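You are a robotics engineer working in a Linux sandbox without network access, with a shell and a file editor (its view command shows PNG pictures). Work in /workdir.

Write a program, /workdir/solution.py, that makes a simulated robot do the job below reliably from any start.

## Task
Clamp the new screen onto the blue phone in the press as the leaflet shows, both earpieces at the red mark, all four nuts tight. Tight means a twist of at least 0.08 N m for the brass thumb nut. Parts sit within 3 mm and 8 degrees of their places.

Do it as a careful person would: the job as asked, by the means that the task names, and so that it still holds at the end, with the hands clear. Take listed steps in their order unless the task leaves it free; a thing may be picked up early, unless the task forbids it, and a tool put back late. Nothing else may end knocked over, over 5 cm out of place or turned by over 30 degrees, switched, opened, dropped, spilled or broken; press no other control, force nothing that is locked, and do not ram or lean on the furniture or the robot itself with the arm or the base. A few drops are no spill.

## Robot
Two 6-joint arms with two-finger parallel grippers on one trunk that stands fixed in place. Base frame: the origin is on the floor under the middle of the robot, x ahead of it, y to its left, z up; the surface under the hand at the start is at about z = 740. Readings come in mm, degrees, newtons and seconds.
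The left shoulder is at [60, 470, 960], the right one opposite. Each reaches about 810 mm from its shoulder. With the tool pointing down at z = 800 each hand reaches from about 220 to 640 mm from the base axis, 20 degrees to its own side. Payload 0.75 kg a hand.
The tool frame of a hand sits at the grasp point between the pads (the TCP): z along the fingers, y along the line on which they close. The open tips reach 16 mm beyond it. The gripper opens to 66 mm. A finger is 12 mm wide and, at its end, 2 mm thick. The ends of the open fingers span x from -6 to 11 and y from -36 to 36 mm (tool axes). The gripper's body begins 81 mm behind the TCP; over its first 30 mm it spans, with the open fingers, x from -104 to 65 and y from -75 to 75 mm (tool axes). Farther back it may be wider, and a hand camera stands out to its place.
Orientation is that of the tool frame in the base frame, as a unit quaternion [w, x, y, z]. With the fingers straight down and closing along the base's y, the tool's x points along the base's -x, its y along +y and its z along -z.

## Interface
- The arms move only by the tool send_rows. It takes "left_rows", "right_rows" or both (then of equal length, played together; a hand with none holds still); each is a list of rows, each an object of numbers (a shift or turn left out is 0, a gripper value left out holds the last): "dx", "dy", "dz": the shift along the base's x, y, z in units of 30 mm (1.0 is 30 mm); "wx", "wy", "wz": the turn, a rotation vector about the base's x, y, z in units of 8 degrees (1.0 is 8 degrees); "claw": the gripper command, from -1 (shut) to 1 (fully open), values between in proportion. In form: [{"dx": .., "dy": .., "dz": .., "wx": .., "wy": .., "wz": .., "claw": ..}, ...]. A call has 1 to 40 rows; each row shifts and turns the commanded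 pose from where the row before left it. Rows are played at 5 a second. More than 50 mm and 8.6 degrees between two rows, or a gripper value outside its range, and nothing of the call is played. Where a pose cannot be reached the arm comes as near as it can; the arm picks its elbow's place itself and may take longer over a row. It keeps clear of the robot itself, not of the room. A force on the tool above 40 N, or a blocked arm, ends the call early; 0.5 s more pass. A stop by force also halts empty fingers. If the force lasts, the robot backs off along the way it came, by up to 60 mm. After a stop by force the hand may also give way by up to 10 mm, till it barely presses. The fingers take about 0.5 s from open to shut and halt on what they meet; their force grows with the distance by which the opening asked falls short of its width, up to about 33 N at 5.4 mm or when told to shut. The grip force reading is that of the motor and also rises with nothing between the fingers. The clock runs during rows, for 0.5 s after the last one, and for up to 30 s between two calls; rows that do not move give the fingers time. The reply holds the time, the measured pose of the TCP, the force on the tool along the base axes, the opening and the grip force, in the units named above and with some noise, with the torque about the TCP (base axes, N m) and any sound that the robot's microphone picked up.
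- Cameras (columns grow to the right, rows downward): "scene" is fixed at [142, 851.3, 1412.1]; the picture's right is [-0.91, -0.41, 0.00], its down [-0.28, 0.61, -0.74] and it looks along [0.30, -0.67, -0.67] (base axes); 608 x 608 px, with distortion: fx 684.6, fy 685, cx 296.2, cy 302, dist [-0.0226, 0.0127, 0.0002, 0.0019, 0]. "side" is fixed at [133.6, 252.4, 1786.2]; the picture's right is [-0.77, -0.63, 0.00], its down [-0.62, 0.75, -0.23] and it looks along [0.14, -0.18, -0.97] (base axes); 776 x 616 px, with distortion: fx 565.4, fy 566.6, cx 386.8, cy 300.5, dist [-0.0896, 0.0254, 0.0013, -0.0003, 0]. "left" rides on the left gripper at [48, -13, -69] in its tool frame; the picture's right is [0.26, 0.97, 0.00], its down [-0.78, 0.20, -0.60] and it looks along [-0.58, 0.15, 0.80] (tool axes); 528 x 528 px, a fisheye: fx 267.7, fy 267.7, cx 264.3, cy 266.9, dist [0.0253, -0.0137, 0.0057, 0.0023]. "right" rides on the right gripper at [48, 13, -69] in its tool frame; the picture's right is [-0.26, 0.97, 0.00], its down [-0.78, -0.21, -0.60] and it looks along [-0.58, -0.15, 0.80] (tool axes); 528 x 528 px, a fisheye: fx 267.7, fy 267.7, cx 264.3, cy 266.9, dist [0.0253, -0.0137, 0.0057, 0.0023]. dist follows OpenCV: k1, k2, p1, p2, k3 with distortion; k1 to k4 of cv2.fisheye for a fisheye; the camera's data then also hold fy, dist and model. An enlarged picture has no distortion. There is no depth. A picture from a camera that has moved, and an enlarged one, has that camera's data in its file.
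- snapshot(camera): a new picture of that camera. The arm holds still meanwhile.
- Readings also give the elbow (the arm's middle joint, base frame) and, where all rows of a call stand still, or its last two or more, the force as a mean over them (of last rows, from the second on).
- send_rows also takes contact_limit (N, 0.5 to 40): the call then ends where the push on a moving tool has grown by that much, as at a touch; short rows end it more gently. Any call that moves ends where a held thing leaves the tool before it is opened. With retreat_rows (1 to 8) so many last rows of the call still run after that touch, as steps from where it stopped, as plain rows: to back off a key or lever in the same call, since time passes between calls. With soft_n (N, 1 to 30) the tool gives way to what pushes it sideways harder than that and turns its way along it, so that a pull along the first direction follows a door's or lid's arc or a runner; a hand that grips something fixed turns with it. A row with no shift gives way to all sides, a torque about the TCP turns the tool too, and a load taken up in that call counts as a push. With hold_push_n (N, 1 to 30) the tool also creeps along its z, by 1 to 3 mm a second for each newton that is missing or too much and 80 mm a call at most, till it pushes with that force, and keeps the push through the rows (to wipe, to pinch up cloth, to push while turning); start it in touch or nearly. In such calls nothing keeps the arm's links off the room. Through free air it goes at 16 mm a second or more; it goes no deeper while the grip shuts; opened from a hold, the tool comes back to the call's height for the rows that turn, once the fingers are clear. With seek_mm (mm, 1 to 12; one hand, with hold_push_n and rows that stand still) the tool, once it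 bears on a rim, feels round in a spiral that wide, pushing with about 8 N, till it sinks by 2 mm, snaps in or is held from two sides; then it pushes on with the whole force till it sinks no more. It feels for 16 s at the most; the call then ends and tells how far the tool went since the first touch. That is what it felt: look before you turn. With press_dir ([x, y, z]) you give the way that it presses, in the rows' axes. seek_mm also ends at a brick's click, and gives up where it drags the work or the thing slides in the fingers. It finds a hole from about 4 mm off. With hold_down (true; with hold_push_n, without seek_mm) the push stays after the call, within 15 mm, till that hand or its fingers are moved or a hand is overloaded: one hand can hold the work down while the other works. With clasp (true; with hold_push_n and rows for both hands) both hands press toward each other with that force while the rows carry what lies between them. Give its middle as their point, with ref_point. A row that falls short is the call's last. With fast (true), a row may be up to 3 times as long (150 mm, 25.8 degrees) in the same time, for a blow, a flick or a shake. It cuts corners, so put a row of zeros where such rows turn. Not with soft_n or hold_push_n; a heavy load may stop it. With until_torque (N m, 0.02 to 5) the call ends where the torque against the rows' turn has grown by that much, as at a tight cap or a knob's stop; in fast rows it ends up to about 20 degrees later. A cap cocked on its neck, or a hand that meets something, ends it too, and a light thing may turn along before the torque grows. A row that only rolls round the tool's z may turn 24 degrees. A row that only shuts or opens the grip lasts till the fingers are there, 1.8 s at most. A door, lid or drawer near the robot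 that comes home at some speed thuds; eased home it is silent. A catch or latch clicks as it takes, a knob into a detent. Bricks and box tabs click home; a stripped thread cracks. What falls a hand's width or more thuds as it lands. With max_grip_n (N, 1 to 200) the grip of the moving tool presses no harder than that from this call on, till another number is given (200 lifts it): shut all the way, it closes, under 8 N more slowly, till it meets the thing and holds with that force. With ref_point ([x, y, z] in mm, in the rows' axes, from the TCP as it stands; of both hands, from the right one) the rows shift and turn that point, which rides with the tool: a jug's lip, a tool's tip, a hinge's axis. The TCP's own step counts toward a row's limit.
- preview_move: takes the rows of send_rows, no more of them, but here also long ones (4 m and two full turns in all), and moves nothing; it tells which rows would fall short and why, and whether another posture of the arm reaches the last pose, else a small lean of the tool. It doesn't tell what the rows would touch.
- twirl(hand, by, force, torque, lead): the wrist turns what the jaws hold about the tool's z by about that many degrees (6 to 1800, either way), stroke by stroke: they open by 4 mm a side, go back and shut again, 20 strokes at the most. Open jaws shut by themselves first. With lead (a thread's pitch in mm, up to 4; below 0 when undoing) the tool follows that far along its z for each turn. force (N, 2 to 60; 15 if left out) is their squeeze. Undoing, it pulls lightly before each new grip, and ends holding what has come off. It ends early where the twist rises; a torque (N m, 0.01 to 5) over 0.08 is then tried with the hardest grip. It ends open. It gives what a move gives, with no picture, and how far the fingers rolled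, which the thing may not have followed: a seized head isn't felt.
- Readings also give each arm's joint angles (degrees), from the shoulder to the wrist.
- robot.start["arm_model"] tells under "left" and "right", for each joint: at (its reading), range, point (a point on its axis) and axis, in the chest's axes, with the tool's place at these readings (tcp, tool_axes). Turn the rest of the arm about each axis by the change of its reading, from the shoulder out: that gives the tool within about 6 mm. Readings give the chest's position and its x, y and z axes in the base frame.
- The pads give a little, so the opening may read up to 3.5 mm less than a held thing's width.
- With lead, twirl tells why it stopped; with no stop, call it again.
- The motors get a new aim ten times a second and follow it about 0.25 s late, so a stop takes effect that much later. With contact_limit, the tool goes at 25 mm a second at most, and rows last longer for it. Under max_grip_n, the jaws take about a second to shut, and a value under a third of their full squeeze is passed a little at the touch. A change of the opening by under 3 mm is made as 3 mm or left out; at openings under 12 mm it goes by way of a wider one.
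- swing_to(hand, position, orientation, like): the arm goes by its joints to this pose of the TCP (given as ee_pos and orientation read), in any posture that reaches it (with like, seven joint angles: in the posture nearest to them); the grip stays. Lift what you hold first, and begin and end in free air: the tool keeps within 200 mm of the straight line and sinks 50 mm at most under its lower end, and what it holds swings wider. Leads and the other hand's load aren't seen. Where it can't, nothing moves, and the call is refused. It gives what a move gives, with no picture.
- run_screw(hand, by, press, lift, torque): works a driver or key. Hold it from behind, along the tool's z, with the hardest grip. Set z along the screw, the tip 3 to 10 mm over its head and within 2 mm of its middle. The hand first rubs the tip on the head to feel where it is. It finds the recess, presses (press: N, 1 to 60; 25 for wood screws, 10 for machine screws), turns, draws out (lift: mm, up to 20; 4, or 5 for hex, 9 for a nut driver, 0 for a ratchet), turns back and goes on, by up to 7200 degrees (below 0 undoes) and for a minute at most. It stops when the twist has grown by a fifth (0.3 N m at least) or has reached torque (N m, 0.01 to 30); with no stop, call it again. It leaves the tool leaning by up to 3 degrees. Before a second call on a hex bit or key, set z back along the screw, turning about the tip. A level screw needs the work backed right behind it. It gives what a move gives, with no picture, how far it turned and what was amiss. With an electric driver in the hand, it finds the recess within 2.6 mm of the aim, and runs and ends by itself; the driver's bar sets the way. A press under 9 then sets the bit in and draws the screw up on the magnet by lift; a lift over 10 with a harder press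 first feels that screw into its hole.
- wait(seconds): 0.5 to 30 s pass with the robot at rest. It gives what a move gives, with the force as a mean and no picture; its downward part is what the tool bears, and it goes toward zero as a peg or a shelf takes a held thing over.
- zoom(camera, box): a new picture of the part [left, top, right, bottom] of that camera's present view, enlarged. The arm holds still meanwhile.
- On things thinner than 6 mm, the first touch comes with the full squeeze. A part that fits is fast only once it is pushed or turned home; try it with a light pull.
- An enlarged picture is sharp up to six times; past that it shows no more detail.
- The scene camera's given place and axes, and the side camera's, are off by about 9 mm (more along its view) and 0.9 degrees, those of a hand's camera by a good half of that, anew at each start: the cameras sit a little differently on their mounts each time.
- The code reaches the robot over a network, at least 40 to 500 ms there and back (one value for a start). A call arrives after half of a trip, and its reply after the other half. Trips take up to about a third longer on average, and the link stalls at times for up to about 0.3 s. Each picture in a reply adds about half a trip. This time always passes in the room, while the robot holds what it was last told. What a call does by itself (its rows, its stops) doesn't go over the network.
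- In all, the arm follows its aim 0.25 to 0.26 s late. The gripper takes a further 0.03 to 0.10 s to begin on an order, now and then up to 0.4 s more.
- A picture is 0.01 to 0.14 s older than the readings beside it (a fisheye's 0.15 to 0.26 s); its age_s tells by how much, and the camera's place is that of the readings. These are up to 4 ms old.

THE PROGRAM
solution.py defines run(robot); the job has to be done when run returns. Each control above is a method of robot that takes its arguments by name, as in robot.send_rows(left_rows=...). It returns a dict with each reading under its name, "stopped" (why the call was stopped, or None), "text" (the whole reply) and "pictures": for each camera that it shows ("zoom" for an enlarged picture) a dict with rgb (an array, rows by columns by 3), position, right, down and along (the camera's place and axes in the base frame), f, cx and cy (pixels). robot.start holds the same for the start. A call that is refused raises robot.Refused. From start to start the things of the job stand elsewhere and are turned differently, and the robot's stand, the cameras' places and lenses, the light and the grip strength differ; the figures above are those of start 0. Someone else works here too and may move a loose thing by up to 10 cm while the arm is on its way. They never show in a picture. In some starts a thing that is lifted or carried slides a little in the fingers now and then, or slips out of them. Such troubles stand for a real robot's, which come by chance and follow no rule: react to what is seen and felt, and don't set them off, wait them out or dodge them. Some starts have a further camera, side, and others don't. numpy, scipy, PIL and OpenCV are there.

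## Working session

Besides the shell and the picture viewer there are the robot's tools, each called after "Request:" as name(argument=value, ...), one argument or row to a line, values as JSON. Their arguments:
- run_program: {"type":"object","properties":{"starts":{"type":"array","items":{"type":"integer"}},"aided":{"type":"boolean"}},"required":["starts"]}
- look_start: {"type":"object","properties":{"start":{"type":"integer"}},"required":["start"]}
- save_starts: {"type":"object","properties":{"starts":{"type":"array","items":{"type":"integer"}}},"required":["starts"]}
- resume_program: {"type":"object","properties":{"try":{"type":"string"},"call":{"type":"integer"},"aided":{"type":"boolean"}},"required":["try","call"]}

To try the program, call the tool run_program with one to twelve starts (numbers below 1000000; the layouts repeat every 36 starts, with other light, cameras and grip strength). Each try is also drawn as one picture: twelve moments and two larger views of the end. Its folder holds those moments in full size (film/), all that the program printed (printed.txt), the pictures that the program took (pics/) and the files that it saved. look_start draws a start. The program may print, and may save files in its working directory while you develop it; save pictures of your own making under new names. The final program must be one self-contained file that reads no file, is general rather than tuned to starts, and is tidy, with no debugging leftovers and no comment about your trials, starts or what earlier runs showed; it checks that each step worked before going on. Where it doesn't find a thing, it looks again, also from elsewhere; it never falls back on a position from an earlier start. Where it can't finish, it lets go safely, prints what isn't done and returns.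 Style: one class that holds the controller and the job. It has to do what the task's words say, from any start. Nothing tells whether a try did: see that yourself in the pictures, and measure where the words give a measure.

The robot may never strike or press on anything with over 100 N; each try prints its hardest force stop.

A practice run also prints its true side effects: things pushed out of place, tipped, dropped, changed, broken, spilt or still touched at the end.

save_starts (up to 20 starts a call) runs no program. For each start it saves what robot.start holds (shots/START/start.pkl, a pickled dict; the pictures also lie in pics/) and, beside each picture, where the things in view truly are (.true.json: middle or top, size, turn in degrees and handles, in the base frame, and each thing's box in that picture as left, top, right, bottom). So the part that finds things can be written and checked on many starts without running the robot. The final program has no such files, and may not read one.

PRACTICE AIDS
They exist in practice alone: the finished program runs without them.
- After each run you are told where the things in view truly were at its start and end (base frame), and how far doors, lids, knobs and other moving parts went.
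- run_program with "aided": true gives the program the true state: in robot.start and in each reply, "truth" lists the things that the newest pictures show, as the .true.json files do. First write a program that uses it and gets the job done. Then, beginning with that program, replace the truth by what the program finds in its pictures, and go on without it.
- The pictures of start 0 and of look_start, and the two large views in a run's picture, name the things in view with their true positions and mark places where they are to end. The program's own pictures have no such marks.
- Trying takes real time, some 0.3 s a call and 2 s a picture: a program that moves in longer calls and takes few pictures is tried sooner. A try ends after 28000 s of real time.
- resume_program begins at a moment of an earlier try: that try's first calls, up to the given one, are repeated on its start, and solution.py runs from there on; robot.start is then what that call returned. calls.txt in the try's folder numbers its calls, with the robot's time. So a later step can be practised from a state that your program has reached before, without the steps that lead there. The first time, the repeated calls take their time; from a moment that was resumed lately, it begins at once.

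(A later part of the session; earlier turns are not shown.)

```bash
cd /workdir; cat src/g_job.py
```

```text
    # ------------------------------------------------------------------ the job

    def aim_at(self, hand, slot):
        """Where a slot is as seen from close by, so that the arm's errors cancel."""
        others, pic = self.load(self.press.pose) + [hand.held] * bool(hand.held), self.look(hand)
        near, far = (self.measure(hand, pic, PRESS.shape, self.press.pose, [error, error, 1.5, 0.5, 0.5, error / 3],
                                  others, error) for error in (4, 9))
        seen = far if far.share > near.share + 0.15 else near
        if seen.share < 0.35:
            raise Trouble('the press is not where it was')
        self.note_press(seen.place)
        return level(*seen.place[:3, 3], heading(seen.place)) @ slot

    def insert(self, hand, slot):
        """Put the held thing into its slot in the press, and see that it stays there."""
        thing, kind = hand.held, hand.held.kind
        entry = (PEG_TOP if kind is STOP else STOP.height + 12 if kind in FLATS else POST_TOP) - slot[2, 3]
        self.travel(hand, self.press.pose @ shift(z=entry + 14) @ slot @ inv(hand.hold), still=2)
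        self.check_hold(hand, 4)
        goal = self.aim_at(hand, slot)
        if self.clearance(thing, self.press.pose @ shift(z=self.overhang(hand)) @ slot, inv(hand.hold)) < -1:
            raise Trouble(f'the {kind.name} sits askew in the fingers')
        if kind in FLATS:
            self.lay_in(hand, goal)
        else:
            self.slip_on(hand, goal, entry)
        self.let_go(hand)
        if not self.sits_in(hand, thing, slot, goal):
            raise Trouble(f'the {kind.name} is not in its place')

    def sits_in(self, hand, thing, slot, goal):
        """Tell whether a thing is seen in a slot, which lies at goal as this camera sees it; if so, note it."""
        before, thing.pose = thing.pose, goal
        seated = (self.locate(hand, thing) and thing.pose[2, 3] < goal[2, 3] + 3
                  and apart(thing.pose, goal) < (2.5 if thing.kind in FLATS else 5))
        thing.pose, thing.slot = (self.press.pose @ slot, slot) if seated else (before, None)
        return seated

    def fit_in(self, hand, thing, grip, slot):
        self.pick(hand, thing, grip)
        self.insert(hand, slot)

    def lay_aside(self, hand, thing, grip, goal):
        fallen = tumbled(thing.kind, thing.pose)
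        self.pick(hand, thing, grip)
        tool = goal @ (grip.laid if fallen else inv(hand.hold))
        lowest = min(underside(thing.kind, tool @ hand.hold), carry(tool, hand_points(thing.kind.width))[:, 2].min())
        self.set_down(hand, shift(z=TABLE - lowest) @ tool)
        thing.pose = goal
        if fallen:
            self.find_again(thing, goal)

    def nudge(self, hand, thing, grip, slot):
        """Push a flat part off the stops with one of the open fingers, and give it room to drop between them."""
        self.straddle(hand, thing, grip)
        goal, start = self.aim_at(hand, slot), self.tool(hand)
        across = -carry(inv(goal), thing.pose[:3, 3])[1]
        pushes = across + 11 * np.sign(across), across - 2 * np.sign(across)
        self.go(hand, *(shift(*push * goal[:3, 1]) @ start for push in pushes), speed=3, touching=True)
        self.let_go(hand)
        if not self.sits_in(hand, thing, slot, goal):
            raise Trouble(f'the {thing.kind.name} is not in its place')

    def get_clear(self, hand):
        """Put back what the hand still holds, or else just let go."""
        self.relax(hand)
        if hand.held and self.opening(hand) > hand.held.kind.width - 4:
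            self.set_down(hand, shift(z=2) @ hand.origin)
        else:
            self.let_go(hand)

    def recover(self, hand, thing):
        """Get clear after trouble, and find the press and the thing again."""
        held = hand.held
        self.get_clear(hand)
        last_seen = self.tool(hand) if held else thing.pose
        self.set_jaws(hand, WIDEST)
        self.find_press(hand)
        if thing is self.press:
            return
        if thing.slot is not None and self.sits_in(hand, thing, thing.slot, self.aim_at(hand, thing.slot)):
            return
        found = self.find_again(thing, last_seen)
        for slot in self.free_slots(found.kind):
            miss = twist(inv(self.press.pose @ slot) @ found.pose) / [2.5, 2.5, 3, 3, 3, 4]
            if np.abs(miss[:2]).max() < 5 and tilt(found.pose) < 30 if found.kind is NUT else np.abs(miss).max() < 1:
                self.find_press(hand)
                self.sits_in(hand, found, slot, self.aim_at(hand, slot))
                return

    def attempt(self, step, hand, thing, *arguments):
        """Take a step in which a hand works on a thing; tell whether it has worked."""
        try:
            step(hand, thing, *arguments)
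            return True
        except Trouble as trouble:
            print(f'{trouble}; looking again')
        try:
            self.recover(hand, thing)
        except Trouble as trouble:
            print(f'{trouble}; looking again')
            self.recover(hand, thing)
        return False

    def make(self, move):
        hand, grip = move.way
        if not self.attempt(move.step, hand, move.thing, grip, move.goal):
            self.failures[move.thing.kind.name, hand, grip.style] += 1

    def fit_all(self, kind):
        """Get all things of a kind into the press."""
        for _ in range(10 * kind.count):
            if all(thing.slot is not None for thing in self.all_of(kind)):
                return
            self.make(self.plan(kind))
        raise Trouble(f'the {kind.name} cannot be fitted')

    def tighten(self, hand, nut, grip):
        self.straddle(hand, nut, grip)
        self.run_down(hand, nut)
        self.relax(hand)
        self.let_go(hand)
        nut.slot = level(*nut.slot[:2, 3], THREAD_END)
        nut.pose = self.press.pose @ nut.slot

    def loose_nuts(self):
        return [nut for nut in self.all_of(NUT) if nut.slot[2, 3] > THREAD_END]

    def tighten_all(self):
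        for attempt in range(10):
            self.fit_all(NUT)
            if not self.loose_nuts():
                return
            nut = self.loose_nuts()[attempt % len(self.loose_nuts())]
            costs = self.holds(nut, nut.pose, self.upright(NUT))
            if costs:
                hand, grip = min(costs, key=costs.get)
                self.attempt(self.tighten, hand, nut, grip)
        raise Trouble('not all nuts are tight')

    def tug(self, hand, press, pull):
        self.straddle(hand, pull.thing, pull.grip)
        self.grasp(hand, pull.thing.kind)
        self.pull(hand, pull.path)
        self.let_go(hand)
        self.find_press(hand)

    def shift_press(self, handles, badness):
        """Pull the press by these handles till its place is good enough, clearing its way first."""
        for _ in range(20):
            pulls = self.plan_pulls(handles, badness)
            if not pulls:
                return
            area = np.any([footprint(PRESS, pose, 15) for pull in pulls for pose in pull.path[1:]], axis=0)
            moves = self.moves_out_of(area | covered(self.barred(pulls[-1].path[-1])))
            if moves:
                self.make(min(moves, key=lambda move: move.cost))
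            else:
                self.attempt(self.tug, pulls[0].hand, self.press, pulls[0])

    def prepare(self):
        """Calibrate both arms on the press, find the parts, and bring the press within reach."""
        for hand in self.hands:
            self.sync(hand)
        for hand in reversed(self.hands):
            self.call_on(hand)
            self.study_press(hand, 6)
        self.find_parts()
        self.shift_press([self.press], self.awkwardness)
        for hand in self.hands if apart(self.press.pose, self.stands[0]) > 80 else ():
            self.call_on(hand)
            self.study_press(hand, 3)

    def put_back(self):
        self.shift_press(self.all_of(BAR), self.displacement)
        if apart(self.stands[0], self.press.pose) > 50 or abs(gap(self.stands[0], self.press.pose)[5]) > 30:
            raise Trouble('the press does not go back to its place')

    def steps(self):
        return [('finding the press and the parts', self.prepare),
                *((f'fitting the {kind.name}' + 's' * (kind.count > 1), partial(self.fit_all, kind))
                  for kind in (STOP, *FLATS, BAR, NUT)),
                ('tightening the nuts', self.tighten_all),
                ('putting the press back', self.put_back)]

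    def work(self):
        steps = self.steps()
        try:
            while steps:
                steps[0][1]()
                steps.pop(0)
            print('The screen is clamped onto the phone, and all four nuts are tight.')
        except (Trouble, self.robot.Refused) as trouble:
            print(f"Stopped because {trouble}. Not done: {', '.join(name for name, _ in steps)}.")
        for hand in self.hands:
            with suppress(Trouble, self.robot.Refused):
                if hand.held or self.tool(hand)[2, 3] < PRESS_TOP + POST_TOP + TIP + 10:
                    self.get_clear(hand)
                self.park(hand)


def run(robot):
    ScreenJob(robot).work()
```

```bash
cd /workdir; sed -n 384,470p src/a_head.py; cat src/b_control.py
```

```text
        strength = np.clip((fall - 0.02) / 0.1, 0, 1) * (fall > 0.88 * np.linalg.norm(slope, axis=2))
        return np.pad(cv2.dilate(strength, np.ones((3, 3))), margin)

    def mean_at(maps, points, yaw):
        cells = np.rint(points[:, :2] @ turn(z=-yaw)[:2, :2] / step).astype(int) + margin
        return sum(part[i:i + len(grid), j:j + len(grid)] for part, (i, j) in zip(maps, cells)) / len(cells)

    patches = [(np.pad(np.float32(coloured(image, colour)), margin), points) for colour, points in kind.patches]
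    yaws = np.arange(0, max(kind.symmetry, 1), np.degrees(1.5 * step / radius))
    best, best_yaw = np.zeros((2, *grid.shape[:2]), np.float32)
    for yaw in yaws:
        ways = np.rint((np.degrees(np.arctan2(rim.out[keep, 1], rim.out[keep, 0])) + yaw) / 22.5) % 16
        score = mean_at(map(edges, map(tuple, rim.tint[keep]), ways), rim.points[keep], yaw)
        for patch, points in patches:
            score *= np.minimum(1, 1.4 * mean_at([patch] * len(points), points, yaw))
        best_yaw[score > best], best = yaw, np.maximum(best, score)
    return [(score, level(*grid[cell][:2], rest, best_yaw[cell]))
            for score, cell in peaks(cv2.GaussianBlur(best, (0, 0), 0.8), kind.count + 2, int(20 / step))]


# ---------------------------------------------------------------------- the robot

SIDE = {'left': -1, 'right': 1}
SHOULDER = {'left': np.array([60, 470, 960.0]), 'right': np.array([60, -470, 960.0])}
MOUNT = {'left': shift(47.8, -12.7, -69.05) @ turn(-31.12, -23.97, 72.44),
         'right': shift(47.8, 12.7, -69.05) @ turn(-25.67, -33.37, 100.83)}
BEAM_FRONT, BEAM_TOP = 174.0, 852.0
UPPER_ARM, FOREARM, HAND = np.array([59.55, 0, 300]), 300.0, 199.8
LOWEST = np.array([-120, -60, 27, -120, 12, -171.0])
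HIGHEST = np.array([120, 70, 170, 120, 122, 171.0])
FRICTION = np.array([0.24, 0.2, 0.15, 0.2, 0.2, 0.25])
GIVE = np.array([0.69, 0.3, 0.28, 1.2, 1.2, 0]) * 180 / np.pi / 1000
JOINT_SETS = sorted(np.array(list(product((False, True), repeat=6))[1:]), key=lambda free: free @ [5, 4, 6, 1, 1, 1])
POSTURE = np.array([1, 1, 0.5, 1.5, 1, 0.5])
DOWN = turn(y=180)
SIGHT = unit(np.array([-0.1, 0, 1]))
TIP = 16.0
TIPS = shift(3.25, 0, TIP)
WIDEST = 66.0
WRIST = layers((box(-104, 65, -30, 30), -135), (disc(60), -HAND))
LEANS = range(-42, 43, 7)
STROKE, BIG_STEP, SMALL_STEP = 160.0, 15, 4


def chain(side, joints):
    """The tool's pose at these joint angles, and its rates of shift and turn for each joint."""
    sign, shoulder = SIDE[side], SHOULDER[side]
    waist = turn(z=sign * joints[0])[:3, :3]
    upper = waist @ turn(y=joints[1])[:3, :3]
    fore = upper @ turn(y=joints[2])[:3, :3]
    rolled = fore @ turn(z=sign * joints[3])[:3, :3]
    pose = np.eye(4)
    pose[:3, :3] = rolled @ (turn(y=joints[4]) @ turn(z=sign * joints[5]))[:3, :3]
    elbow = shoulder + upper @ UPPER_ARM
    wrist = elbow + FOREARM * fore[:, 2]
    pose[:3, 3] = wrist + HAND * pose[:3, 2]
    axes = np.array([sign * waist[:, 2], waist[:, 1], waist[:, 1], sign * fore[:, 2], rolled[:, 1],
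                     sign * pose[:3, 2]])
    levers = pose[:3, 3] - [shoulder, shoulder, elbow, wrist, wrist, wrist]
    return pose, np.vstack([np.radians(np.cross(axes, levers)).T, axes.T])


def joints_for(side, pose):
    """Joint angles for a pose of the tool; an elbow angle of 0 says that it is out of reach."""
    wrist = pose[:3, 3] - HAND * pose[:3, 2] - SHOULDER[side]
    upper, span = np.linalg.norm(UPPER_ARM), np.linalg.norm(wrist)
    if span > upper + FOREARM - 0.01:
        return np.zeros(6)
    crank = np.arctan2(UPPER_ARM[0], UPPER_ARM[2])
    waist, shoulder, elbow = np.degrees([
        np.arctan2(wrist[1], wrist[0]),
        np.arccos(wrist[2] / span) - np.arccos((upper ** 2 + span ** 2 - FOREARM ** 2) / (2 * upper * span)) - crank,
        np.pi - np.arccos((upper ** 2 + FOREARM ** 2 - span ** 2) / (2 * upper * FOREARM)) + crank])
    rest = inv(turn(z=waist) @ turn(y=shoulder + elbow)) @ pose
    swivel, pitch, roll = np.degrees([np.arctan2(rest[1, 2], rest[0, 2]), np.arccos(np.clip(rest[2, 2], -1, 1)),
                                      np.arctan2(rest[2, 1], -rest[2, 0])])
    return np.array([SIDE[side] * waist, shoulder, elbow, SIDE[side] * swivel, pitch, SIDE[side] * roll])


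def pointing(direction, yaw=0.0):
    """The tool's orientation when it leans from straight down, turned by yaw, to this direction."""
    axis = np.cross([0, 0, -1], unit(direction))
    return turn(*unit(axis) * np.degrees(np.arccos(-unit(direction)[2]))) @ turn(z=yaw) @ DOWN


def grip_at(x, y, z, yaw=0.0, lean=0.0, bank=0.0):
    """The tool's pose that has the point between its fingertips at x, y, z."""
class ScreenJob:
    """Controls the two arms and does the job."""

    def __init__(self, robot):
        self.robot = robot
        self.now = robot.start
        self.hands = [Record(side=side, aim=None, slack=np.zeros(6), friction=FRICTION.copy(), offsets=np.zeros(6),
                             mount=MOUNT[side], lens=None, cast=None, held=None, hold=None, origin=None)
                      for side in SIDE]
        self.things = []
        self.trays = []
        self.bare = np.zeros(GRID.shape[:2], bool)
        self.press = Record(kind=PRESS, pose=level(0, 0, PRESS_TOP))
        self.stands = []
        self.sightings = []
        self.failures = Counter()

    # ------------------------------------------------------------------ moving

    def joints(self, hand):
        """The true joint angles, from the readings of the joints and of the tool."""
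        coarse = np.array(self.now[hand.side + '_joint angles'])[[0, 1, 3, 4, 5, 6]]
        read = shift(*self.now[hand.side + '_ee_pos'])
        read[:3, :3] = Rotation.from_quat(np.roll(self.now[hand.side + '_orientation'], -1)).as_matrix()
        pose, rates = chain(hand.side, coarse)
        finer = np.linalg.lstsq(np.vstack([rates, 1.2 * np.eye(6)]), np.r_[gap(pose, read), np.zeros(6)], rcond=None)
        return coarse + finer[0] + hand.offsets

    def tool(self, hand):
        return chain(hand.side, self.joints(hand))[0]

    def opening(self, hand):
        return self.now[hand.side + '_width']

    def reaches(self, hand, pose, spare=0.0):
        """Whether a pose lies within the joints' ranges and keeps the hand off the robot's cross beam."""
        joints = joints_for(hand.side, pose) - hand.offsets
        if (joints < LOWEST + spare).any() or (joints > HIGHEST - spare / 4).any():
            return False
        if pose[0, 3] > BEAM_FRONT + 220:
            return True
        x, _, z = carry(chain(hand.side, joints)[0], np.vstack([hand_points(WIDEST), WRIST])).T
        return not ((x < BEAM_FRONT + spare) & (z < BEAM_TOP + spare)).any()

    @staticmethod
    def aim_for(hand, joints, ways=0.0, urge=0.0):
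        """The aim that carries the arm at these joint angles, and moves each joint its way against friction."""
        upper, fore = np.sin(np.radians([joints[1] + 11, joints[1] + joints[2]]))
        sag = np.array([0, -0.62 * (upper + fore), -0.55 * fore, 0, 0, 0])
        return joints - hand.offsets + sag + hand.slack + (hand.friction + 0.55 * np.abs(sag) + urge) * ways

    def sync(self, hand):
        """Tell the arm its aim outright, in free air: rows only shift it, and it drifts under load."""
        aim = self.aim_for(hand, self.joints(hand)) if hand.aim is None else hand.aim
        pose = chain(hand.side, aim)[0]
        try:
            self.now = self.robot.swing_to(
                hand=hand.side, position=pose[:3, 3].tolist(), like=np.insert(aim, 2, 0).tolist(),
                orientation=np.roll(Rotation.from_matrix(pose[:3, :3]).as_quat(), 1).tolist())
        except self.robot.Refused:
            pass
        hand.aim = aim

    def play(self, hand, rows, **options):
        for first in range(0, len(rows), 40):
            self.now = self.robot.send_rows(**{hand.side + '_rows': rows[first:first + 40]}, **options)
            if self.now['stopped']:
                hand.aim = self.joints(hand) - hand.offsets
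                raise Trouble(f"the {hand.side} arm was stopped: {self.now['stopped']}")

    def rows_to(self, hand, aim, speed):
        """Rows that take the wrist straight to a new aim."""
        start, end = chain(hand.side, hand.aim)[0], chain(hand.side, aim)[0]
        swing = np.degrees(np.arccos(min(1, start[:3, 2] @ end[:3, 2])))
        count = 1 + int(max(np.linalg.norm(end[:3, 3] - start[:3, 3]) / speed, swing / 8))
        while True:
            poses = [start]
            for share in np.arange(1, count) / count:
                axis = unit(start[:3, 2] + share * (end[:3, 2] - start[:3, 2]))
                wrist = (1 - share) * carry(start, [0, 0, -HAND]) + share * carry(end, [0, 0, -HAND])
                joints = joints_for(hand.side, shift(*wrist + HAND * axis) @ pointing(axis))
                joints[5] = hand.aim[5] + share * (aim[5] - hand.aim[5])
                poses.append(chain(hand.side, joints)[0])
            steps = np.array([gap(a, b) for a, b in zip(poses, poses[1:] + [end])])
            excess = (np.linalg.norm(steps.reshape(-1, 2, 3), axis=2) / [48, 8.4]).max()
            if excess <= 1:
                break
            count = max(count + 1, int(count * excess))
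            if count > 200:
                raise Trouble(f'the {hand.side} arm finds no smooth way')
        hand.aim = aim
        return [dict(zip(('dx', 'dy', 'dz', 'wx', 'wy', 'wz'), (step / [30, 30, 30, 8, 8, 8]).tolist()))
                for step in steps]

    def drive(self, hand, waypoints, speed, free=True, still=0, urge=0.0):
        """Move through joint angles. A joint that is not free keeps its aim, so that friction holds it."""
        rows, last = [], self.joints(hand)
        for joints in waypoints:
            for stage in (joints,) if rows else (last, joints):
                aim = self.aim_for(hand, stage, np.clip((joints - last) / 0.03, -1, 1), urge)
                rows += self.rows_to(hand, np.where(free, aim, hand.aim), speed)
            last = joints
        self.play(hand, rows + [{}] * still)

    def go(self, hand, *poses, speed=25, still=0, touching=False):
        """Move through poses; from a move in free air, learn how far each joint falls short."""
        if not all(self.reaches(hand, pose, -4) for pose in poses):
            raise Trouble(f'the {hand.side} arm does not reach')
        waypoints = [self.joints(hand)] + [joints_for(hand.side, pose) for pose in poses]
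        self.drive(hand, waypoints[1:], speed, still=still)
        step, short = waypoints[-1] - waypoints[-2], waypoints[-1] - self.joints(hand)
        if not touching and np.abs(short).max() < 4:
            short = (np.abs(step) > 0.8) * np.clip(short, -0.7, 0.7)
            hand.slack += 0.2 * short
            hand.friction += 0.1 * short * np.sign(step)

    def rates(self, hand, point):
        """How fast each joint shifts and turns the frame point on the tool."""
        pose, rates = chain(hand.side, self.joints(hand))
        rates[:3] += np.radians(np.cross(rates[3:].T, pose[:3, :3] @ point[:3, 3])).T
        return rates

    def settle(self, hand, goal, point, across=1.0, up=1.5, yaw=0.8, lean=1.2, tries=12):
        """Bring the frame point on the tool within these limits of goal, by as few joints as will do."""
        limits, urge = np.array([across, across, up, lean, lean, yaw]), np.zeros(6)
        for _ in range(tries):
            joints, rates = self.joints(hand), self.rates(hand, point) / limits[:, None]
            miss = gap(self.tool(hand) @ point, goal) / limits
            if np.abs(miss).max() < 1:
                return
            for free in JOINT_SETS:
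                step = np.zeros(6)
                step[free] = np.linalg.lstsq(rates[:, free], miss, rcond=None)[0]
                if np.abs(miss - rates @ step).max() < 0.7:
                    break
            self.drive(hand, [joints + step], 10, free, urge=urge)
            stuck = (self.joints(hand) - joints) * np.sign(step) < 0.4 * np.abs(step)
            urge = np.where(free, (urge + 0.1) * stuck, urge)

    def ease(self, hand, point, *steps, speed=3):
        """Shift the aim of the frame point on the tool step by step, with shoulder and wrist alone.

        The arm is soft, so that what a step cannot go becomes a light push.
        """
        rates, rows = self.rates(hand, point), []
        for step in steps:
            change = np.zeros(6)
            change[[1, 3, 4, 5]] = np.linalg.solve(rates[np.ix_([0, 1, 2, 5], [1, 3, 4, 5])], np.r_[step, 0])
            rows += self.rows_to(hand, hand.aim + change, speed)
        self.play(hand, rows)

    def lower(self, hand, point, depth):
        """Go straight down from rest, with shoulder and wrist alone."""
        step = np.zeros(6)
        step[[1, 3, 4]] = np.linalg.solve(self.rates(hand, point)[:3, [1, 3, 4]], [0, 0, -depth])
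        self.drive(hand, [self.joints(hand) + step], 3, np.abs(step) > 0.15)

    def roll(self, hand, angle, still=0, **options):
        """Turn the tool about its own axis, clockwise as seen from above; return the twist against it."""
        count, axis = int(abs(angle) / 23) + 1, chain(hand.side, hand.aim)[0][:3, 2]
        hand.aim = hand.aim + [0, 0, 0, 0, 0, SIDE[hand.side] * angle]
        row = dict(zip(('wx', 'wy', 'wz'), (axis * angle / count / 8).tolist()))
        self.play(hand, [row] * count + [{}] * still, **options)
        return -np.sign(angle) * axis @ self.now[hand.side + '_moment']

    def relax(self, hand):
        """Stop pushing."""
        self.drive(hand, [self.joints(hand)], 25)

    def travel(self, hand, pose, still=0):
        """Go up, across above everything on the table, and down to a pose."""
        def raised(low):
            return shift(z=max(0, height - low[2, 3])) @ low

        self.sync(hand)
        here = self.tool(hand)
        height = PRESS_TOP + POST_TOP + TIP + 22
        if hand.held:
            height += 15 + 60 * np.sin(np.radians(max(tilt(here @ DOWN), tilt(pose @ DOWN))))
        route = [self.within_reach(hand, raised(here)), self.within_reach(hand, raised(pose)), pose]
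        self.go(hand, *route, speed=25 if hand.held else 40, still=still)

    def within_reach(self, hand, pose):
        """The pose, leaned away from the shoulder about the TCP as far as the arm needs."""
        out = unit((pose[:3, 3] - SHOULDER[hand.side]) * [1, 1, 0])
        for lean in range(0, 61, 2):
            leaned = pose.copy()
            leaned[:3, :3] = turn(*lean * np.cross(out, [0, 0, 1]))[:3, :3] @ pose[:3, :3]
            if self.reaches(hand, leaned):
                return leaned
        return pose

    def park(self, hand):
        home = shift(280, -400 * SIDE[hand.side], 960) @ DOWN
        if apart(self.tool(hand), home) > 30:
            self.travel(hand, home)

    def call_on(self, hand):
        """Get the other hand out of the way."""
        self.park(self.hands[hand is self.hands[0]])

    def set_jaws(self, hand, opening):
        self.play(hand, [{'claw': min(1.0, 2 * opening / WIDEST - 1)}] * 2)

    def shut_jaws(self, hand, force):
        self.play(hand, [{'claw': -1.0}] * 3, max_grip_n=force)
```

```bash
cd /workdir; cat src/c_look.py src/d_find.py
```

```text
    # ------------------------------------------------------------------ looking

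    def camera(self, hand):
        return self.tool(hand) @ hand.mount

    def look(self, hand):
        pic = self.robot.snapshot(camera=hand.side)['pictures'][hand.side]
        if hand.cast is None:
            hand.lens, hand.cast = pic, colour_cast(pic)
        return balance(pic, hand.cast)

    def close_up(self, hand, points, margin=10):
        """An enlarged picture of the region round these points."""
        pixels = project(hand.lens, carry(inv(self.camera(hand)), points))
        size = hand.lens['rgb'].shape[0]
        low, high = np.clip(pixels.min(0), 0, size), np.clip(pixels.max(0), 0, size)
        half = np.clip((high - low).max() / 2 + margin, 45, 190)
        middle = np.clip((low + high) / 2, half, size - half)
        frame = [int(v) for v in (*(middle - half), *(middle + half))]
        return balance(self.robot.zoom(camera=hand.side, box=frame)['pictures']['zoom'], hand.cast)

    def measure(self, hand, pic, shape, guess, spread, others=(), span=3):
        """Fit a shape whose outline may be off by span from a guess; place is where it is found.

        spread is how far the guess may be off, along and about level axes at its heading.
        """
        camera = self.camera(hand)
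        others = [([solid(layers(*finger(self.opening(hand), sign))) for sign in (-1, 1)], inv(hand.mount)),
                  *((other.kind.shape, inv(camera) @ other.pose) for other in others)]
        weights = np.kron(np.eye(2), (turn(z=-heading(guess)) @ guess)[:3, :3]) / np.array(spread)[:, None]
        spans = [less for less in SPANS if less <= span]
        seen = fit(pic, shape, inv(camera) @ guess, weights.T @ weights, others, spans)
        seen.place = camera @ seen.pose
        return seen

    def viewpoints(self, hand, point, distances, leans):
        """Poses of the tool, clear of all on the table, from which its camera has a free sight of a point."""
        for distance, lean, yaw in product(distances, leans, range(-180, 180, 30)):
            for toward in np.radians(np.arange(0, 360, 45) if lean else [0]):
                direction = np.cos(toward), np.sin(toward), -1 / np.tan(np.radians(max(lean, 1e-6)))
                ahead = MOUNT[hand.side][:3, 3] + distance * SIGHT
                pose = shift(*point) @ pointing(np.array(direction), yaw) @ shift(*-ahead)
                if pose[2, 3] > PRESS_TOP + 90 and 200 < pose[0, 3] < point[0] + 30 and self.reaches(hand, pose, 8):
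                    yield pose

    def view(self, hand, spot, distance=270, yaw=0, leans=(0, 14, 28, 40)):
        """Point the hand's camera at a spot on the table, at the first lean that the arm can; tell whether it can."""
        for lean in leans:
            views = list(self.viewpoints(hand, (*spot, TABLE), [distance], [lean]))
            if views:
                best = min(views, key=lambda pose: np.linalg.norm(gap(pose, turn(z=yaw) @ DOWN)[3:]))
                self.travel(hand, best, still=2)
                return True
        return False

    # ------------------------------------------------------------------ calibrating

    def load(self, pose):
        """The things in the press, if that stands at this pose."""
        return [Record(kind=thing.kind, pose=pose @ thing.slot) for thing in self.things if thing.slot is not None]

    def sight_press(self, hand, error):
        """Measure the press, which may be off by error, and keep the sighting for the calibration."""
        pic = self.look(hand)
        guesses = self.stands[-1:] + [guess for _, guess in search(pic, self.camera(hand), PRESS, PRESS_TOP, 3.5)]
        spread = np.array([3, 3, 3, 1, 1, 1]) * error / 3
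        fits = [self.measure(hand, pic, PRESS.shape, guess, spread, self.load(guess), error) for guess in guesses]
        best = max(fits, key=lambda seen: seen.hits, default=None)
        if best is None or best.share < 0.55 or best.hits < 60:
            return False
        if not self.stands or self.things:
            self.note_press(best.place)
        blur = np.linalg.inv(best.info) + np.diag(np.square([0.2, 0.2, 0.25, 0.15, 0.15, 0.08]))
        self.sightings.append(Record(hand=hand, joints=self.joints(hand) - hand.offsets, pose=best.pose,
                                     weight=np.linalg.cholesky(np.linalg.inv(blur)).T, stand=len(self.stands) - 1))
        self.calibrate()
        return True

    def note_press(self, place):
        """Give the press a new stand if it is seen well away from its last one."""
        place = level(*place[:2, 3], PRESS_TOP, heading(place))
        if not self.stands or np.abs(gap(place, self.stands[-1]) / [4, 4, 1, 1, 1, 2.5]).max() > 1:
            self.stands.append(place)
            self.calibrate()

    def calibrate(self):
        """Fit the joints' offsets, the cameras' mounts and each stand of the press to all sightings."""
        def misses(values):
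            arms, stands = values[:24].reshape(2, 12), values[24:].reshape(-1, 3)
            rows = [(arms / [1.5, 1, 1, 3, 3, 3, 4, 4, 10, 0.5, 0.5, 0.5]).ravel() / 1.5,
                    (values[24:] - start[24:]) / 50]
            for seen in self.sightings:
                side, arm, (x, y, yaw) = seen.hand.side, arms[self.hands.index(seen.hand)], stands[seen.stand]
                camera = chain(side, seen.joints + arm[:6])[0] @ MOUNT[side] @ untwist(arm[6:])
                rows.append(seen.weight @ twist(inv(camera @ seen.pose) @ level(x, y, PRESS_TOP, yaw)))
            return np.concatenate(rows)

        start = np.concatenate([np.r_[hand.offsets, twist(inv(MOUNT[hand.side]) @ hand.mount)] for hand in self.hands]
                               + [(*stand[:2, 3], heading(stand)) for stand in self.stands])
        values = least_squares(misses, start, loss='soft_l1', f_scale=2, max_nfev=12, ftol=1e-4).x
        for hand, arm in zip(self.hands, values[:24].reshape(2, 12)):
            hand.offsets, hand.mount = arm[:6], MOUNT[hand.side] @ untwist(arm[6:])
        self.stands = [level(x, y, PRESS_TOP, yaw) for x, y, yaw in values[24:].reshape(-1, 3)]
        self.press.pose = self.stands[-1]
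        for thing in self.things:
            if thing.slot is not None:
                thing.pose = self.press.pose @ thing.slot

    def find_press(self, hand):
        spots = [stand[:2, 3] for stand in self.stands[-1:]] + LOOKOUTS
        if not any(self.view(hand, spot) and self.sight_press(hand, 15) for spot in spots):
            raise Trouble(f'the {hand.side} camera does not find the press')

    def study_press(self, hand, count):
        """Find the press, and sight it from postures that are as unlike each other as can be."""
        self.find_press(hand)
        views = list(self.viewpoints(hand, self.press.pose[:3, 3], (200, 260), (0, 14, 28)))
        if len(views) < 20:
            views += self.viewpoints(hand, self.press.pose[:3, 3], (200, 260, 320), (40, 50))
        postures = np.array([joints_for(hand.side, pose) for pose in views]) * POSTURE
        tried = [self.joints(hand) * POSTURE]
        for _ in range(3 * count):
            k = np.linalg.norm(postures[:, None] - tried, axis=2).min(1).argmax()
            tried.append(postures[k])
            if self.reaches(hand, views[k]):
                self.travel(hand, views[k], still=2)
                count -= self.sight_press(hand, 12 if len(tried) < 5 else 6)
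            if not count:
                return
        raise Trouble(f'the {hand.side} camera does not see the press well enough')

    # ------------------------------------------------------------------ finding

    def all_of(self, kind):
        return [thing for thing in self.things if thing.kind.name == kind.name]

    def missing(self):
        return [kind for kind in PARTS if len(self.all_of(kind)) < kind.count]

    def measure_fallen(self, hand, pic, thing, shape, guess, spread, span):
        """Measure a part among its neighbours; only a little of its outline is excused for being hidden."""
        seen = self.measure(hand, pic, shape, guess, spread, self.neighbours(thing, guess), span)
        seen.share = min(seen.share, 1.25 * seen.hits / len(outline(shape, seen.pose).points))
        return seen

    def refine(self, hand, pic, thing, piled):
        """Fit a part that is found as if it lay level; on other things it may slant."""
        kind, guess = thing.kind, thing.pose
        if piled:
            seen = max((self.measure_fallen(hand, pic, thing, kind.shape, guess @ turn(x=roll), [3, 3, 10, 8, 8, 4], 6)
                        for roll in ([0] if kind.rests else [0, -25, 25])), key=lambda seen: seen.share)
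            seen.place = shift(z=np.clip(TABLE - underside(kind, seen.place), 0, 5)) @ seen.place
        else:
            seen = self.measure(hand, pic, kind.shape, guess, [3, 3, 1.5, 0.5, 0.5, 4])
            seen.place = level(*seen.place[:2, 3], guess[2, 3], heading(seen.place))
        thing.pose, thing.merit = seen.place, thing.merit * seen.share
        return thing

    def scan(self, spot, yaw):
        """Look at a spot; note where the table is bare, and return what may be the missing parts."""
        hand = self.hands[int(spot[1] < 0)]
        self.call_on(hand)
        if not self.view(hand, spot, yaw=yaw):
            return []
        pic, camera, found = self.look(hand), self.camera(hand), []
        find = partial(Record, slot=None, eye=camera[:3, 3])
        near = np.linalg.norm(GRID - camera[:3, 3], axis=2) < 400
        self.bare |= near & coloured(top_view(pic, camera, GRID), BARE)
        occupied = covered([self.press, *self.trays, *self.things])
        for kind in self.missing() + [BAR_ON_EDGE] * bool(self.trays and BAR in self.missing()):
            if self.trays and kind.rests:
                found += [find(kind=kind, pose=pose, merit=score)
                          for score, pose in blobs(pic, camera, kind, self.all_of(kind))]
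            for rest in (*LEDGES[:3], PRESS_TOP + places(kind)[0][0][2, 3]) if self.trays else [kind.rest]:
                for score, guess in search(pic, camera, kind, rest, 2 if kind in FLATS else 1.5):
                    piled = bool(self.trays) and (footprint(kind, guess) & occupied).any()
                    if piled or rest == (TABLE if self.trays else kind.rest):
                        found.append(self.refine(hand, pic, find(kind=kind, pose=guess, merit=score), piled))
        return found

    def is_new(self, thing):
        """Whether a find is none of the known things; only a part that has fallen lies on others."""
        if not self.trays:
            return (footprint(thing.kind, thing.pose) & covered([self.press, *self.things])).sum() <= 5
        sight = unit(thing.pose[:3, 3] - thing.eye)
        return thing.pose[2, 3] > TABLE - 4 and all(
            np.linalg.norm(np.cross(other.pose[:3, 3] - thing.eye, sight)) > 14
            for other in self.things if other.slot is None or other.kind not in FLATS)

    def inspect(self, thing, yaw):
        """Take a close, slanting look at what may be a fallen small part, to tell whether it is and how it lies."""
        kind, hand, eye = thing.kind, self.hands[int(thing.pose[1, 3] < 0)], thing.eye
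        sight, occupied = unit(centroid(kind, thing.pose) - eye), covered([self.press, *self.trays, *self.things])
        spots = [np.r_[(eye + sight * (height + kind.height / 2 - eye[2]) / sight[2])[:2], height] for height in LEDGES]
        spots = [spot for spot in spots if spot[2] == TABLE or (footprint(kind, shift(*spot), 10) & occupied).any()]
        thing.merit = 0.0
        self.call_on(hand)
        if not self.view(hand, spots[0][:2], 210, yaw, (28, 40, 14)):
            return thing
        pic = self.close_up(hand, np.vstack([spot + prism(rect(25, 25), 0, 20) for spot in spots]))
        camera = self.camera(hand)
        for spot in spots:
            for guess in match(pic, camera, kind, spot, self.all_of(kind)):
                free = spot[2] == TABLE and not (footprint(kind, guess.pose) & occupied).any()
                spread, span = ([2, 2, 2, 3, 3, 3], 2) if free else ([4, 4, 4, 8, 8, 8], 3)
                seen = self.measure_fallen(hand, pic, thing, kind.whole, guess.pose, spread, span)
                astray = 0 if free else np.linalg.norm(np.cross(centroid(kind, seen.place) - eye, sight))
                merit = 0.7 * seen.share + 0.3 * guess.score - 0.02 * max(0, astray - 8)
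                if merit > thing.merit:
                    base = seen.place @ inv(guess.rest)
                    thing.pose = level(*base[:2, 3], TABLE, heading(base)) @ guess.rest if free else seen.place
                    thing.merit, thing.eye = merit, camera[:3, 3]
        return thing

    def sift(self, finds, yaw):
        """The first of these finds that proves, at a closer look, to be the missing part."""
        tried = []
        for thing in sorted(finds, key=lambda thing: -thing.merit):
            if len(tried) < 4 and self.is_new(thing) and all(apart(thing.pose, pose) > 25 for pose in tried):
                tried.append(thing.pose)
                closer = [self.inspect(thing, yaw)] if thing.kind.rests else self.scan(thing.pose[:2, 3], yaw)
                least = 0.62 if thing.kind.rests else 0.5
                for find in sorted(closer, key=lambda find: -find.merit):
                    if find.merit > least and apart(find.pose, thing.pose) < 40 and self.is_new(find):
                        return find
        return None

    def rounds(self):
        """Rounds of looks at the table about the press: the spots, and how the hand is turned."""
        x, y, _ = self.stands[0][:3, 3]
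        spots = [(max(270, x + dx), y + dy) for dx, dy in
                 ((-150, 110), (-150, 310), (50, 310), (50, 110), (50, -110), (50, -310), (-150, -310), (-150, -110))]
        return [(sorted(spots, key=lambda spot: spot[1] < 0), yaw) for yaw in (0, 60, -60)]

    def find_parts(self):
        found = []
        for spots, yaw in self.rounds():
            found += [thing for spot in spots for thing in self.scan(spot, yaw)]
            for thing in sorted(found, key=lambda thing: (PARTS.index(thing.kind), -thing.merit)):
                if thing.merit > 0.55 and thing.kind in self.missing()[:1] and self.is_new(thing):
                    self.things.append(thing)
            if not self.missing():
                self.trays = [Record(kind=TRAY, pose=thing.pose) for thing in self.things if thing.kind in FLATS]
                self.bare |= covered([self.press, *self.trays, *self.things], 15)
                return
        raise Trouble(f'a {self.missing()[0].name} is not to be found')

    def find_again(self, thing, last_seen):
        """Look for a part that is lost, first where it was last seen, then all round the press."""
        self.things = [other for other in self.things if other is not thing]
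        for spots, yaw in [([last_seen[:2, 3]], yaw) for yaw in (0, 80, -80)] + self.rounds():
            found = self.sift([find for spot in spots for find in self.scan(spot, yaw)], yaw)
            if found:
                self.things.append(found)
                self.bare |= covered([found], 15)
                return found
        raise Trouble(f'the {thing.kind.name} is not to be found')
```

```bash
cd /workdir; cat src/e_plan.py
```

```text
    # ------------------------------------------------------------------ planning

    def table(self):
        """The cells of the grid that are known to be table."""
        known = cv2.morphologyEx(np.uint8(self.bare), cv2.MORPH_CLOSE, np.ones((3, 3)))
        return cv2.morphologyEx(known, cv2.MORPH_OPEN, np.ones((7, 7))) > 0

    def clearance(self, thing, pose, grip):
        """How far the hand, open for a thing at this pose, stays from the table and all that stands round it."""
        points, room = hand_points(min(WIDEST, thing.kind.width + 14)), 9.0
        margins = 0.07 * (TIP - points[:, 2]) - 3
        points = carry(pose @ grip, points)
        if (points[:, 2] < TABLE + margins).any():
            return 0.0
        points[:, 2] = np.maximum(points[:, 2], 6 + (underside(thing.kind, pose) if thing.kind.rests else pose[2, 3]))
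        for other in [self.press, *self.trays, *self.things]:
            if other is not thing and apart(other.pose, pose) < 220:
                local = carry(inv(other.pose), points)
                for body in other.kind.shape:
                    near = local[((local > body.points.min(0) - 9) & (local < body.points.max(0) + 9)).all(1)]
                    if body.opaque and len(near):
                        room = min(room, (near @ body.planes[:, :3].T + body.planes[:, 3]).max(1).min())
        return room

    def upright(self, kind):
        return {(hand, grip): grip.cost for hand in self.hands for grip in kind.grips if not grip.lean}

    def holds(self, thing, pose, ways=None, lifting=False):
        """The cost of each way, a hand and a grip, in which a thing can be lifted from a pose or laid there."""
        costs = {}
        for hand, grip in product(self.hands, thing.kind.grips) if ways is None else ways:
            held, tool = (pose, grip.pose) if lifting else (shift(z=max(0, -grip.tips)) @ pose, grip.laid)
            if all(self.reaches(hand, shift(z=z) @ held @ tool, 5) for z in (0, 50)):
                room, joints = self.clearance(thing, held, tool), joints_for(hand.side, held @ tool)
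                strain = max(0, 45 - joints[2]) + max(0, 35 - joints[4]) + max(0, abs(joints[5]) - 140) / 3
                doubt = 30 * lifting * max(0, self.failures[thing.kind.name, hand, grip.style] - 1)
                if room > 1:
                    costs[hand, grip] = grip.cost + 5 * max(0, 6 - room) + strain + doubt
        return costs

    def lifts(self, thing, pose):
        """The cost of each way to lift a thing, however it lies."""
        kind = thing.kind
        fallen = tumbled(kind, pose)
        choices = [turning_grips(kind, pose)] if fallen else [kind.grips, outer_grips(kind), far_grips(kind)]
        costs = (self.holds(thing, pose, product(self.hands, grips), lifting=True) for grips in choices)
        return next(filter(None, costs), {})

    def free_places(self, thing, near, keep_off, rest, step):
        """Poses with room for a thing, and their detours; first those near a point and well inside the table."""
        others = [self.press, *self.trays, *(other for other in self.things if other is not thing)]
        free = self.table() & ~covered(others) & ~keep_off
        cells = free & (GRID[..., 0] < self.stands[0][0, 3]) & (np.indices(free.shape) % 3 == 0).all(0)
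        spots = GRID[cells]
        distances = np.linalg.norm(spots[:, :2] - near, axis=1) + 2 * np.maximum(0, 70 - inland(self.table())[cells])
        for k, yaw in product(np.argsort(distances), range(0, 360, step)):
            pose = level(*spots[k], yaw) @ rest
            if free[footprint(thing.kind, pose, 12)].all():
                yield pose, distances[k] - distances.min()

    def rightings(self, thing, keep_off):
        """Moves that stand a tumbled part upright, or else lay it where it can be turned further."""
        first, moves = self.lifts(thing, thing.pose), []
        for way in sorted(first, key=first.get)[:6]:
            hand, grip = way
            places = islice(self.free_places(thing, (350, -200 * SIDE[hand.side]), keep_off, grip.rest, 30), 0, 1500, 5)
            options = ((pose, cost) for pose, _ in places for cost in self.holds(thing, pose, [way]).values())
            for pose, cost in islice(options, 16):
                later = min(self.lifts(thing, pose).values(), default=400)
                moves.append(Record(step=self.lay_aside, thing=thing, way=way, goal=pose,
                                    cost=first[way] + cost + later))
        return moves

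    def stopovers(self, thing, onward, keep_off=np.False_):
        """Moves that lay a thing on the table, where it can be taken up again in one of the onward ways."""
        def varied(costs):
            best = {(way[0], way[1].style): way for way in sorted(costs, key=costs.get, reverse=True)}
            return {way: costs[way] for way in best.values()}

        if tumbled(thing.kind, thing.pose):
            return self.rightings(thing, keep_off)
        first, onward, moves = varied(self.lifts(thing, thing.pose)), varied(onward), []
        one_arm = {hand for hand, _ in first} & {hand for hand, _ in onward}
        near, step = thing.pose[:2, 3] if one_arm else (150, 0), 30 if thing.kind.symmetry else 360
        for pose, detour in self.free_places(thing, near, keep_off, np.eye(4), step) if first else ():
            later = [cost + onward[way] for way, cost in self.holds(thing, pose, onward, lifting=True).items()]
            moves += [Record(step=self.lay_aside, thing=thing, way=way, goal=pose,
                             cost=40 + cost + first[way] + min(later) + detour / 20)
                      for way, cost in (self.holds(thing, pose, first) if later else {}).items()]
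            if len(moves) > 300:
                break
        return moves

    def in_the_way(self, area):
        return [thing for thing in self.things if thing.slot is None and area[footprint(thing.kind, thing.pose)].any()]

    def barred(self, pose):
        """The loose things that no usual grip gets at while the press stands at this pose."""
        before, self.press.pose = self.press.pose, pose
        things = [thing for thing in self.things
                  if thing.slot is None and not self.holds(thing, thing.pose, lifting=True)]
        self.press.pose = before
        return things

    def moves_out_of(self, area, spared=None):
        """Moves that take a loose thing out of an area of the table."""
        keep_off = cv2.dilate(np.uint8(area), np.ones((9, 9))) > 0
        choices = (self.stopovers(thing, self.upright(thing.kind), keep_off) for thing in self.in_the_way(area)
                   if thing is not spared)
        return next(filter(None, choices), [])

    def make_room(self, thing, onward):
        """Moves that let the hand get at a thing, and clear a place for its stopover."""
        hemmed = footprint(thing.kind, thing.pose, 45) & (not self.lifts(thing, thing.pose))
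        everything = self.things
        self.things = [other for other in everything if other is thing or other.slot is not None or other.kind in FLATS]
        areas = [footprint(thing.kind, move.goal, 35) | hemmed for move in self.stopovers(thing, onward)]
        self.things = everything
        return self.moves_out_of(min(areas, key=lambda area: len(self.in_the_way(area))), thing) if areas else []

    def free_slots(self, kind):
        taken = [thing.slot for thing in self.all_of(kind) if thing.slot is not None]
        return [slot for place in places(kind) for slot in place if all(apart(slot, other) > 20 for other in taken)]

    def nudges(self, thing):
        """Moves that push a flat part into its slot, if it leans on the stops there with one long edge."""
        moves = []
        for slot in self.free_slots(thing.kind):
            goal = self.press.pose @ slot
            along, across, _, roll, _, yaw = twist(inv(goal) @ thing.pose)
            if abs(along) < 8 and 3 < abs(across) < 20 and 15 < abs(roll) < 45 and abs(yaw) < 12:
                for (hand, grip), cost in self.holds(thing, goal).items():
                    tool = inv(thing.pose) @ goal @ shift(0, across, 4 - grip.tips) @ grip.laid
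                    doubt = 60 * self.failures[thing.kind.name, hand, None]
                    moves.append(Record(step=self.nudge, thing=thing, goal=slot, cost=cost + doubt,
                                        way=(hand, Record(pose=tool, tips=-28, style=None))))
        return moves

    def plan(self, kind):
        """The best next move for getting one more thing of a kind into the press."""
        slots = self.free_slots(kind)
        loose = [thing for thing in self.all_of(kind) if thing.slot is None]
        ways = self.upright(kind) if kind is NUT else None
        ends = [self.holds(loose[0], self.press.pose @ slot, ways) for slot in slots]
        onward = {way: min(end.get(way, 999) for end in ends) for way in set().union(*ends)}
        fallen, moves = [thing for thing in loose if tumbled(thing.kind, thing.pose)], []
        loose = fallen or loose
        for thing in () if fallen else loose:
            starts = self.holds(thing, thing.pose, onward, lifting=True)
            choice = len({hand for hand, _ in starts})
            moves += [Record(step=self.fit_in, thing=thing, way=way, goal=slot,
                             cost=starts[way] + end[way] + 10 * choice)
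                      for slot, end in zip(slots, ends) for way in starts.keys() & end]
        moves += self.nudges(loose[0]) if kind in FLATS else []
        for (search_for, bearable), thing in product(((self.stopovers, 85), (self.make_room, 900)), loose):
            if onward and all(move.cost > bearable for move in moves):
                moves += search_for(thing, onward)
        if not moves:
            raise Trouble(f'there is no way to get the {kind.name} into the press')
        return min(moves, key=lambda move: move.cost)

    def awkwardness(self, pose):
        """How badly the arms would have to stretch, for the nuts and the flat parts, with the press at a pose."""
        def stretch(point, shoulder):
            return np.hypot(*(point - shoulder)[:2]) - 570

        cost = 0.0
        for post in carry(pose, layers((POST * CORNERS, 0))):
            beyond = min(stretch(post, shoulder) for shoulder in SHOULDER.values())
            cost += 0.5 * max(0, beyond) + 3 * max(0, beyond - 12)
        for thing in self.things:
            if thing.kind in (PHONE, SCREEN) and thing.slot is None:
                wrist = carry(pose, [(36 if thing.kind is PHONE else 64) * -np.sign(pose[0, 0]), 0, 0])
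                cost += np.interp(stretch(wrist, SHOULDER['left' if thing.pose[1, 3] > pose[1, 3] else 'right']),
                                  [0, 12, 28, 200], [0, 5, 40, 70])
        return cost

    def displacement(self, pose):
        """How badly the press at a pose is out of its own place."""
        away, turned = apart(pose, self.stands[0]), abs(wrap(heading(pose) - heading(self.stands[0])))
        return away / 4 + 3 * max(0, away - 36) + 3 * max(0, turned - 18)

    def hitches(self, handles):
        """The points of the press at which it can be pulled by these things, each with its ways to take hold."""
        found = {}
        for thing in handles:
            local = inv(self.press.pose) @ thing.pose
            for grip in thing.kind.grips:
                if grip.lean < 25 and self.clearance(thing, thing.pose, grip.pose) > 2:
                    ways = found.setdefault(tuple(carry(local, grip.point) * [1, 1, 0]), [])
                    ways += [Record(hand=hand, thing=thing, grip=grip, tool=local @ grip.pose) for hand in self.hands]
        return found

    def plan_pulls(self, handles, badness):
        """The series of pulls at these things that lessens the badness of the press's pose at the least cost."""
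        room, hitches = inland(self.table() & ~covered(self.trays)), self.hitches(handles)
        rim = layers((np.vstack([rect(88, 68), rect(88, 23), rect(30, 68)]), 0))

        def crowding(pose):
            cells = np.clip(np.rint((carry(pose, rim) - GRID[0, 0])[:, :2] / CELL), 0, np.array(room.shape) - 1)
            turned = abs(wrap(heading(pose) - heading(self.stands[0])))
            return 2 * np.maximum(0, 12 - room[tuple(np.int32(cells.T))]).sum() + max(0, turned - 15)

        def effort(option, way):
            """A pull is best made along the line on which the jaws close, and with a bent elbow."""
            ends = [pose @ way.tool for pose in (option.path[0], option.path[-1])]
            span = max(np.linalg.norm(carry(tool, [0, 0, -HAND]) - SHOULDER[way.hand.side]) for tool in ends)
            return way.grip.cost + 40 * abs(ends[0][:2, 0] @ option.direction) + 0.6 * max(0, span - 500)

        def manned(option):
            for way in sorted(hitches[option.hitch], key=partial(effort, option)):
                tools = (shift(z=z) @ pose @ way.tool for pose in (option.path[0], option.path[-1]) for z in (0, 50))
                if all(self.reaches(way.hand, tool, 15) for tool in tools):
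                    option.pulls = [*option.pulls, Record(path=option.path, **vars(way))]
                    return True
            return False

        best = Record(pulls=[], path=[self.press.pose], spent=0.0, cost=badness(self.press.pose))
        beam = [best]
        for _ in range(4):
            options = []
            for before, hitch, direction, length in product(beam, hitches, disc(1, count=16), (20, 40, 65)):
                path = tow(before.path[-1], np.array(hitch), length * direction)
                tighter = max(map(crowding, path[1::2] + path[-1:])) - crowding(path[0])
                spent = before.spent + 8 + length / 30 + max(0, tighter)
                options.append(Record(pulls=before.pulls, hitch=hitch, direction=direction, path=path,
                                      spent=spent, cost=spent + badness(path[-1])))
            beam = list(islice(filter(manned, sorted(options, key=lambda option: option.cost)), 10))
            best = min([best, *beam], key=lambda option: option.cost)
        return best.pulls
```

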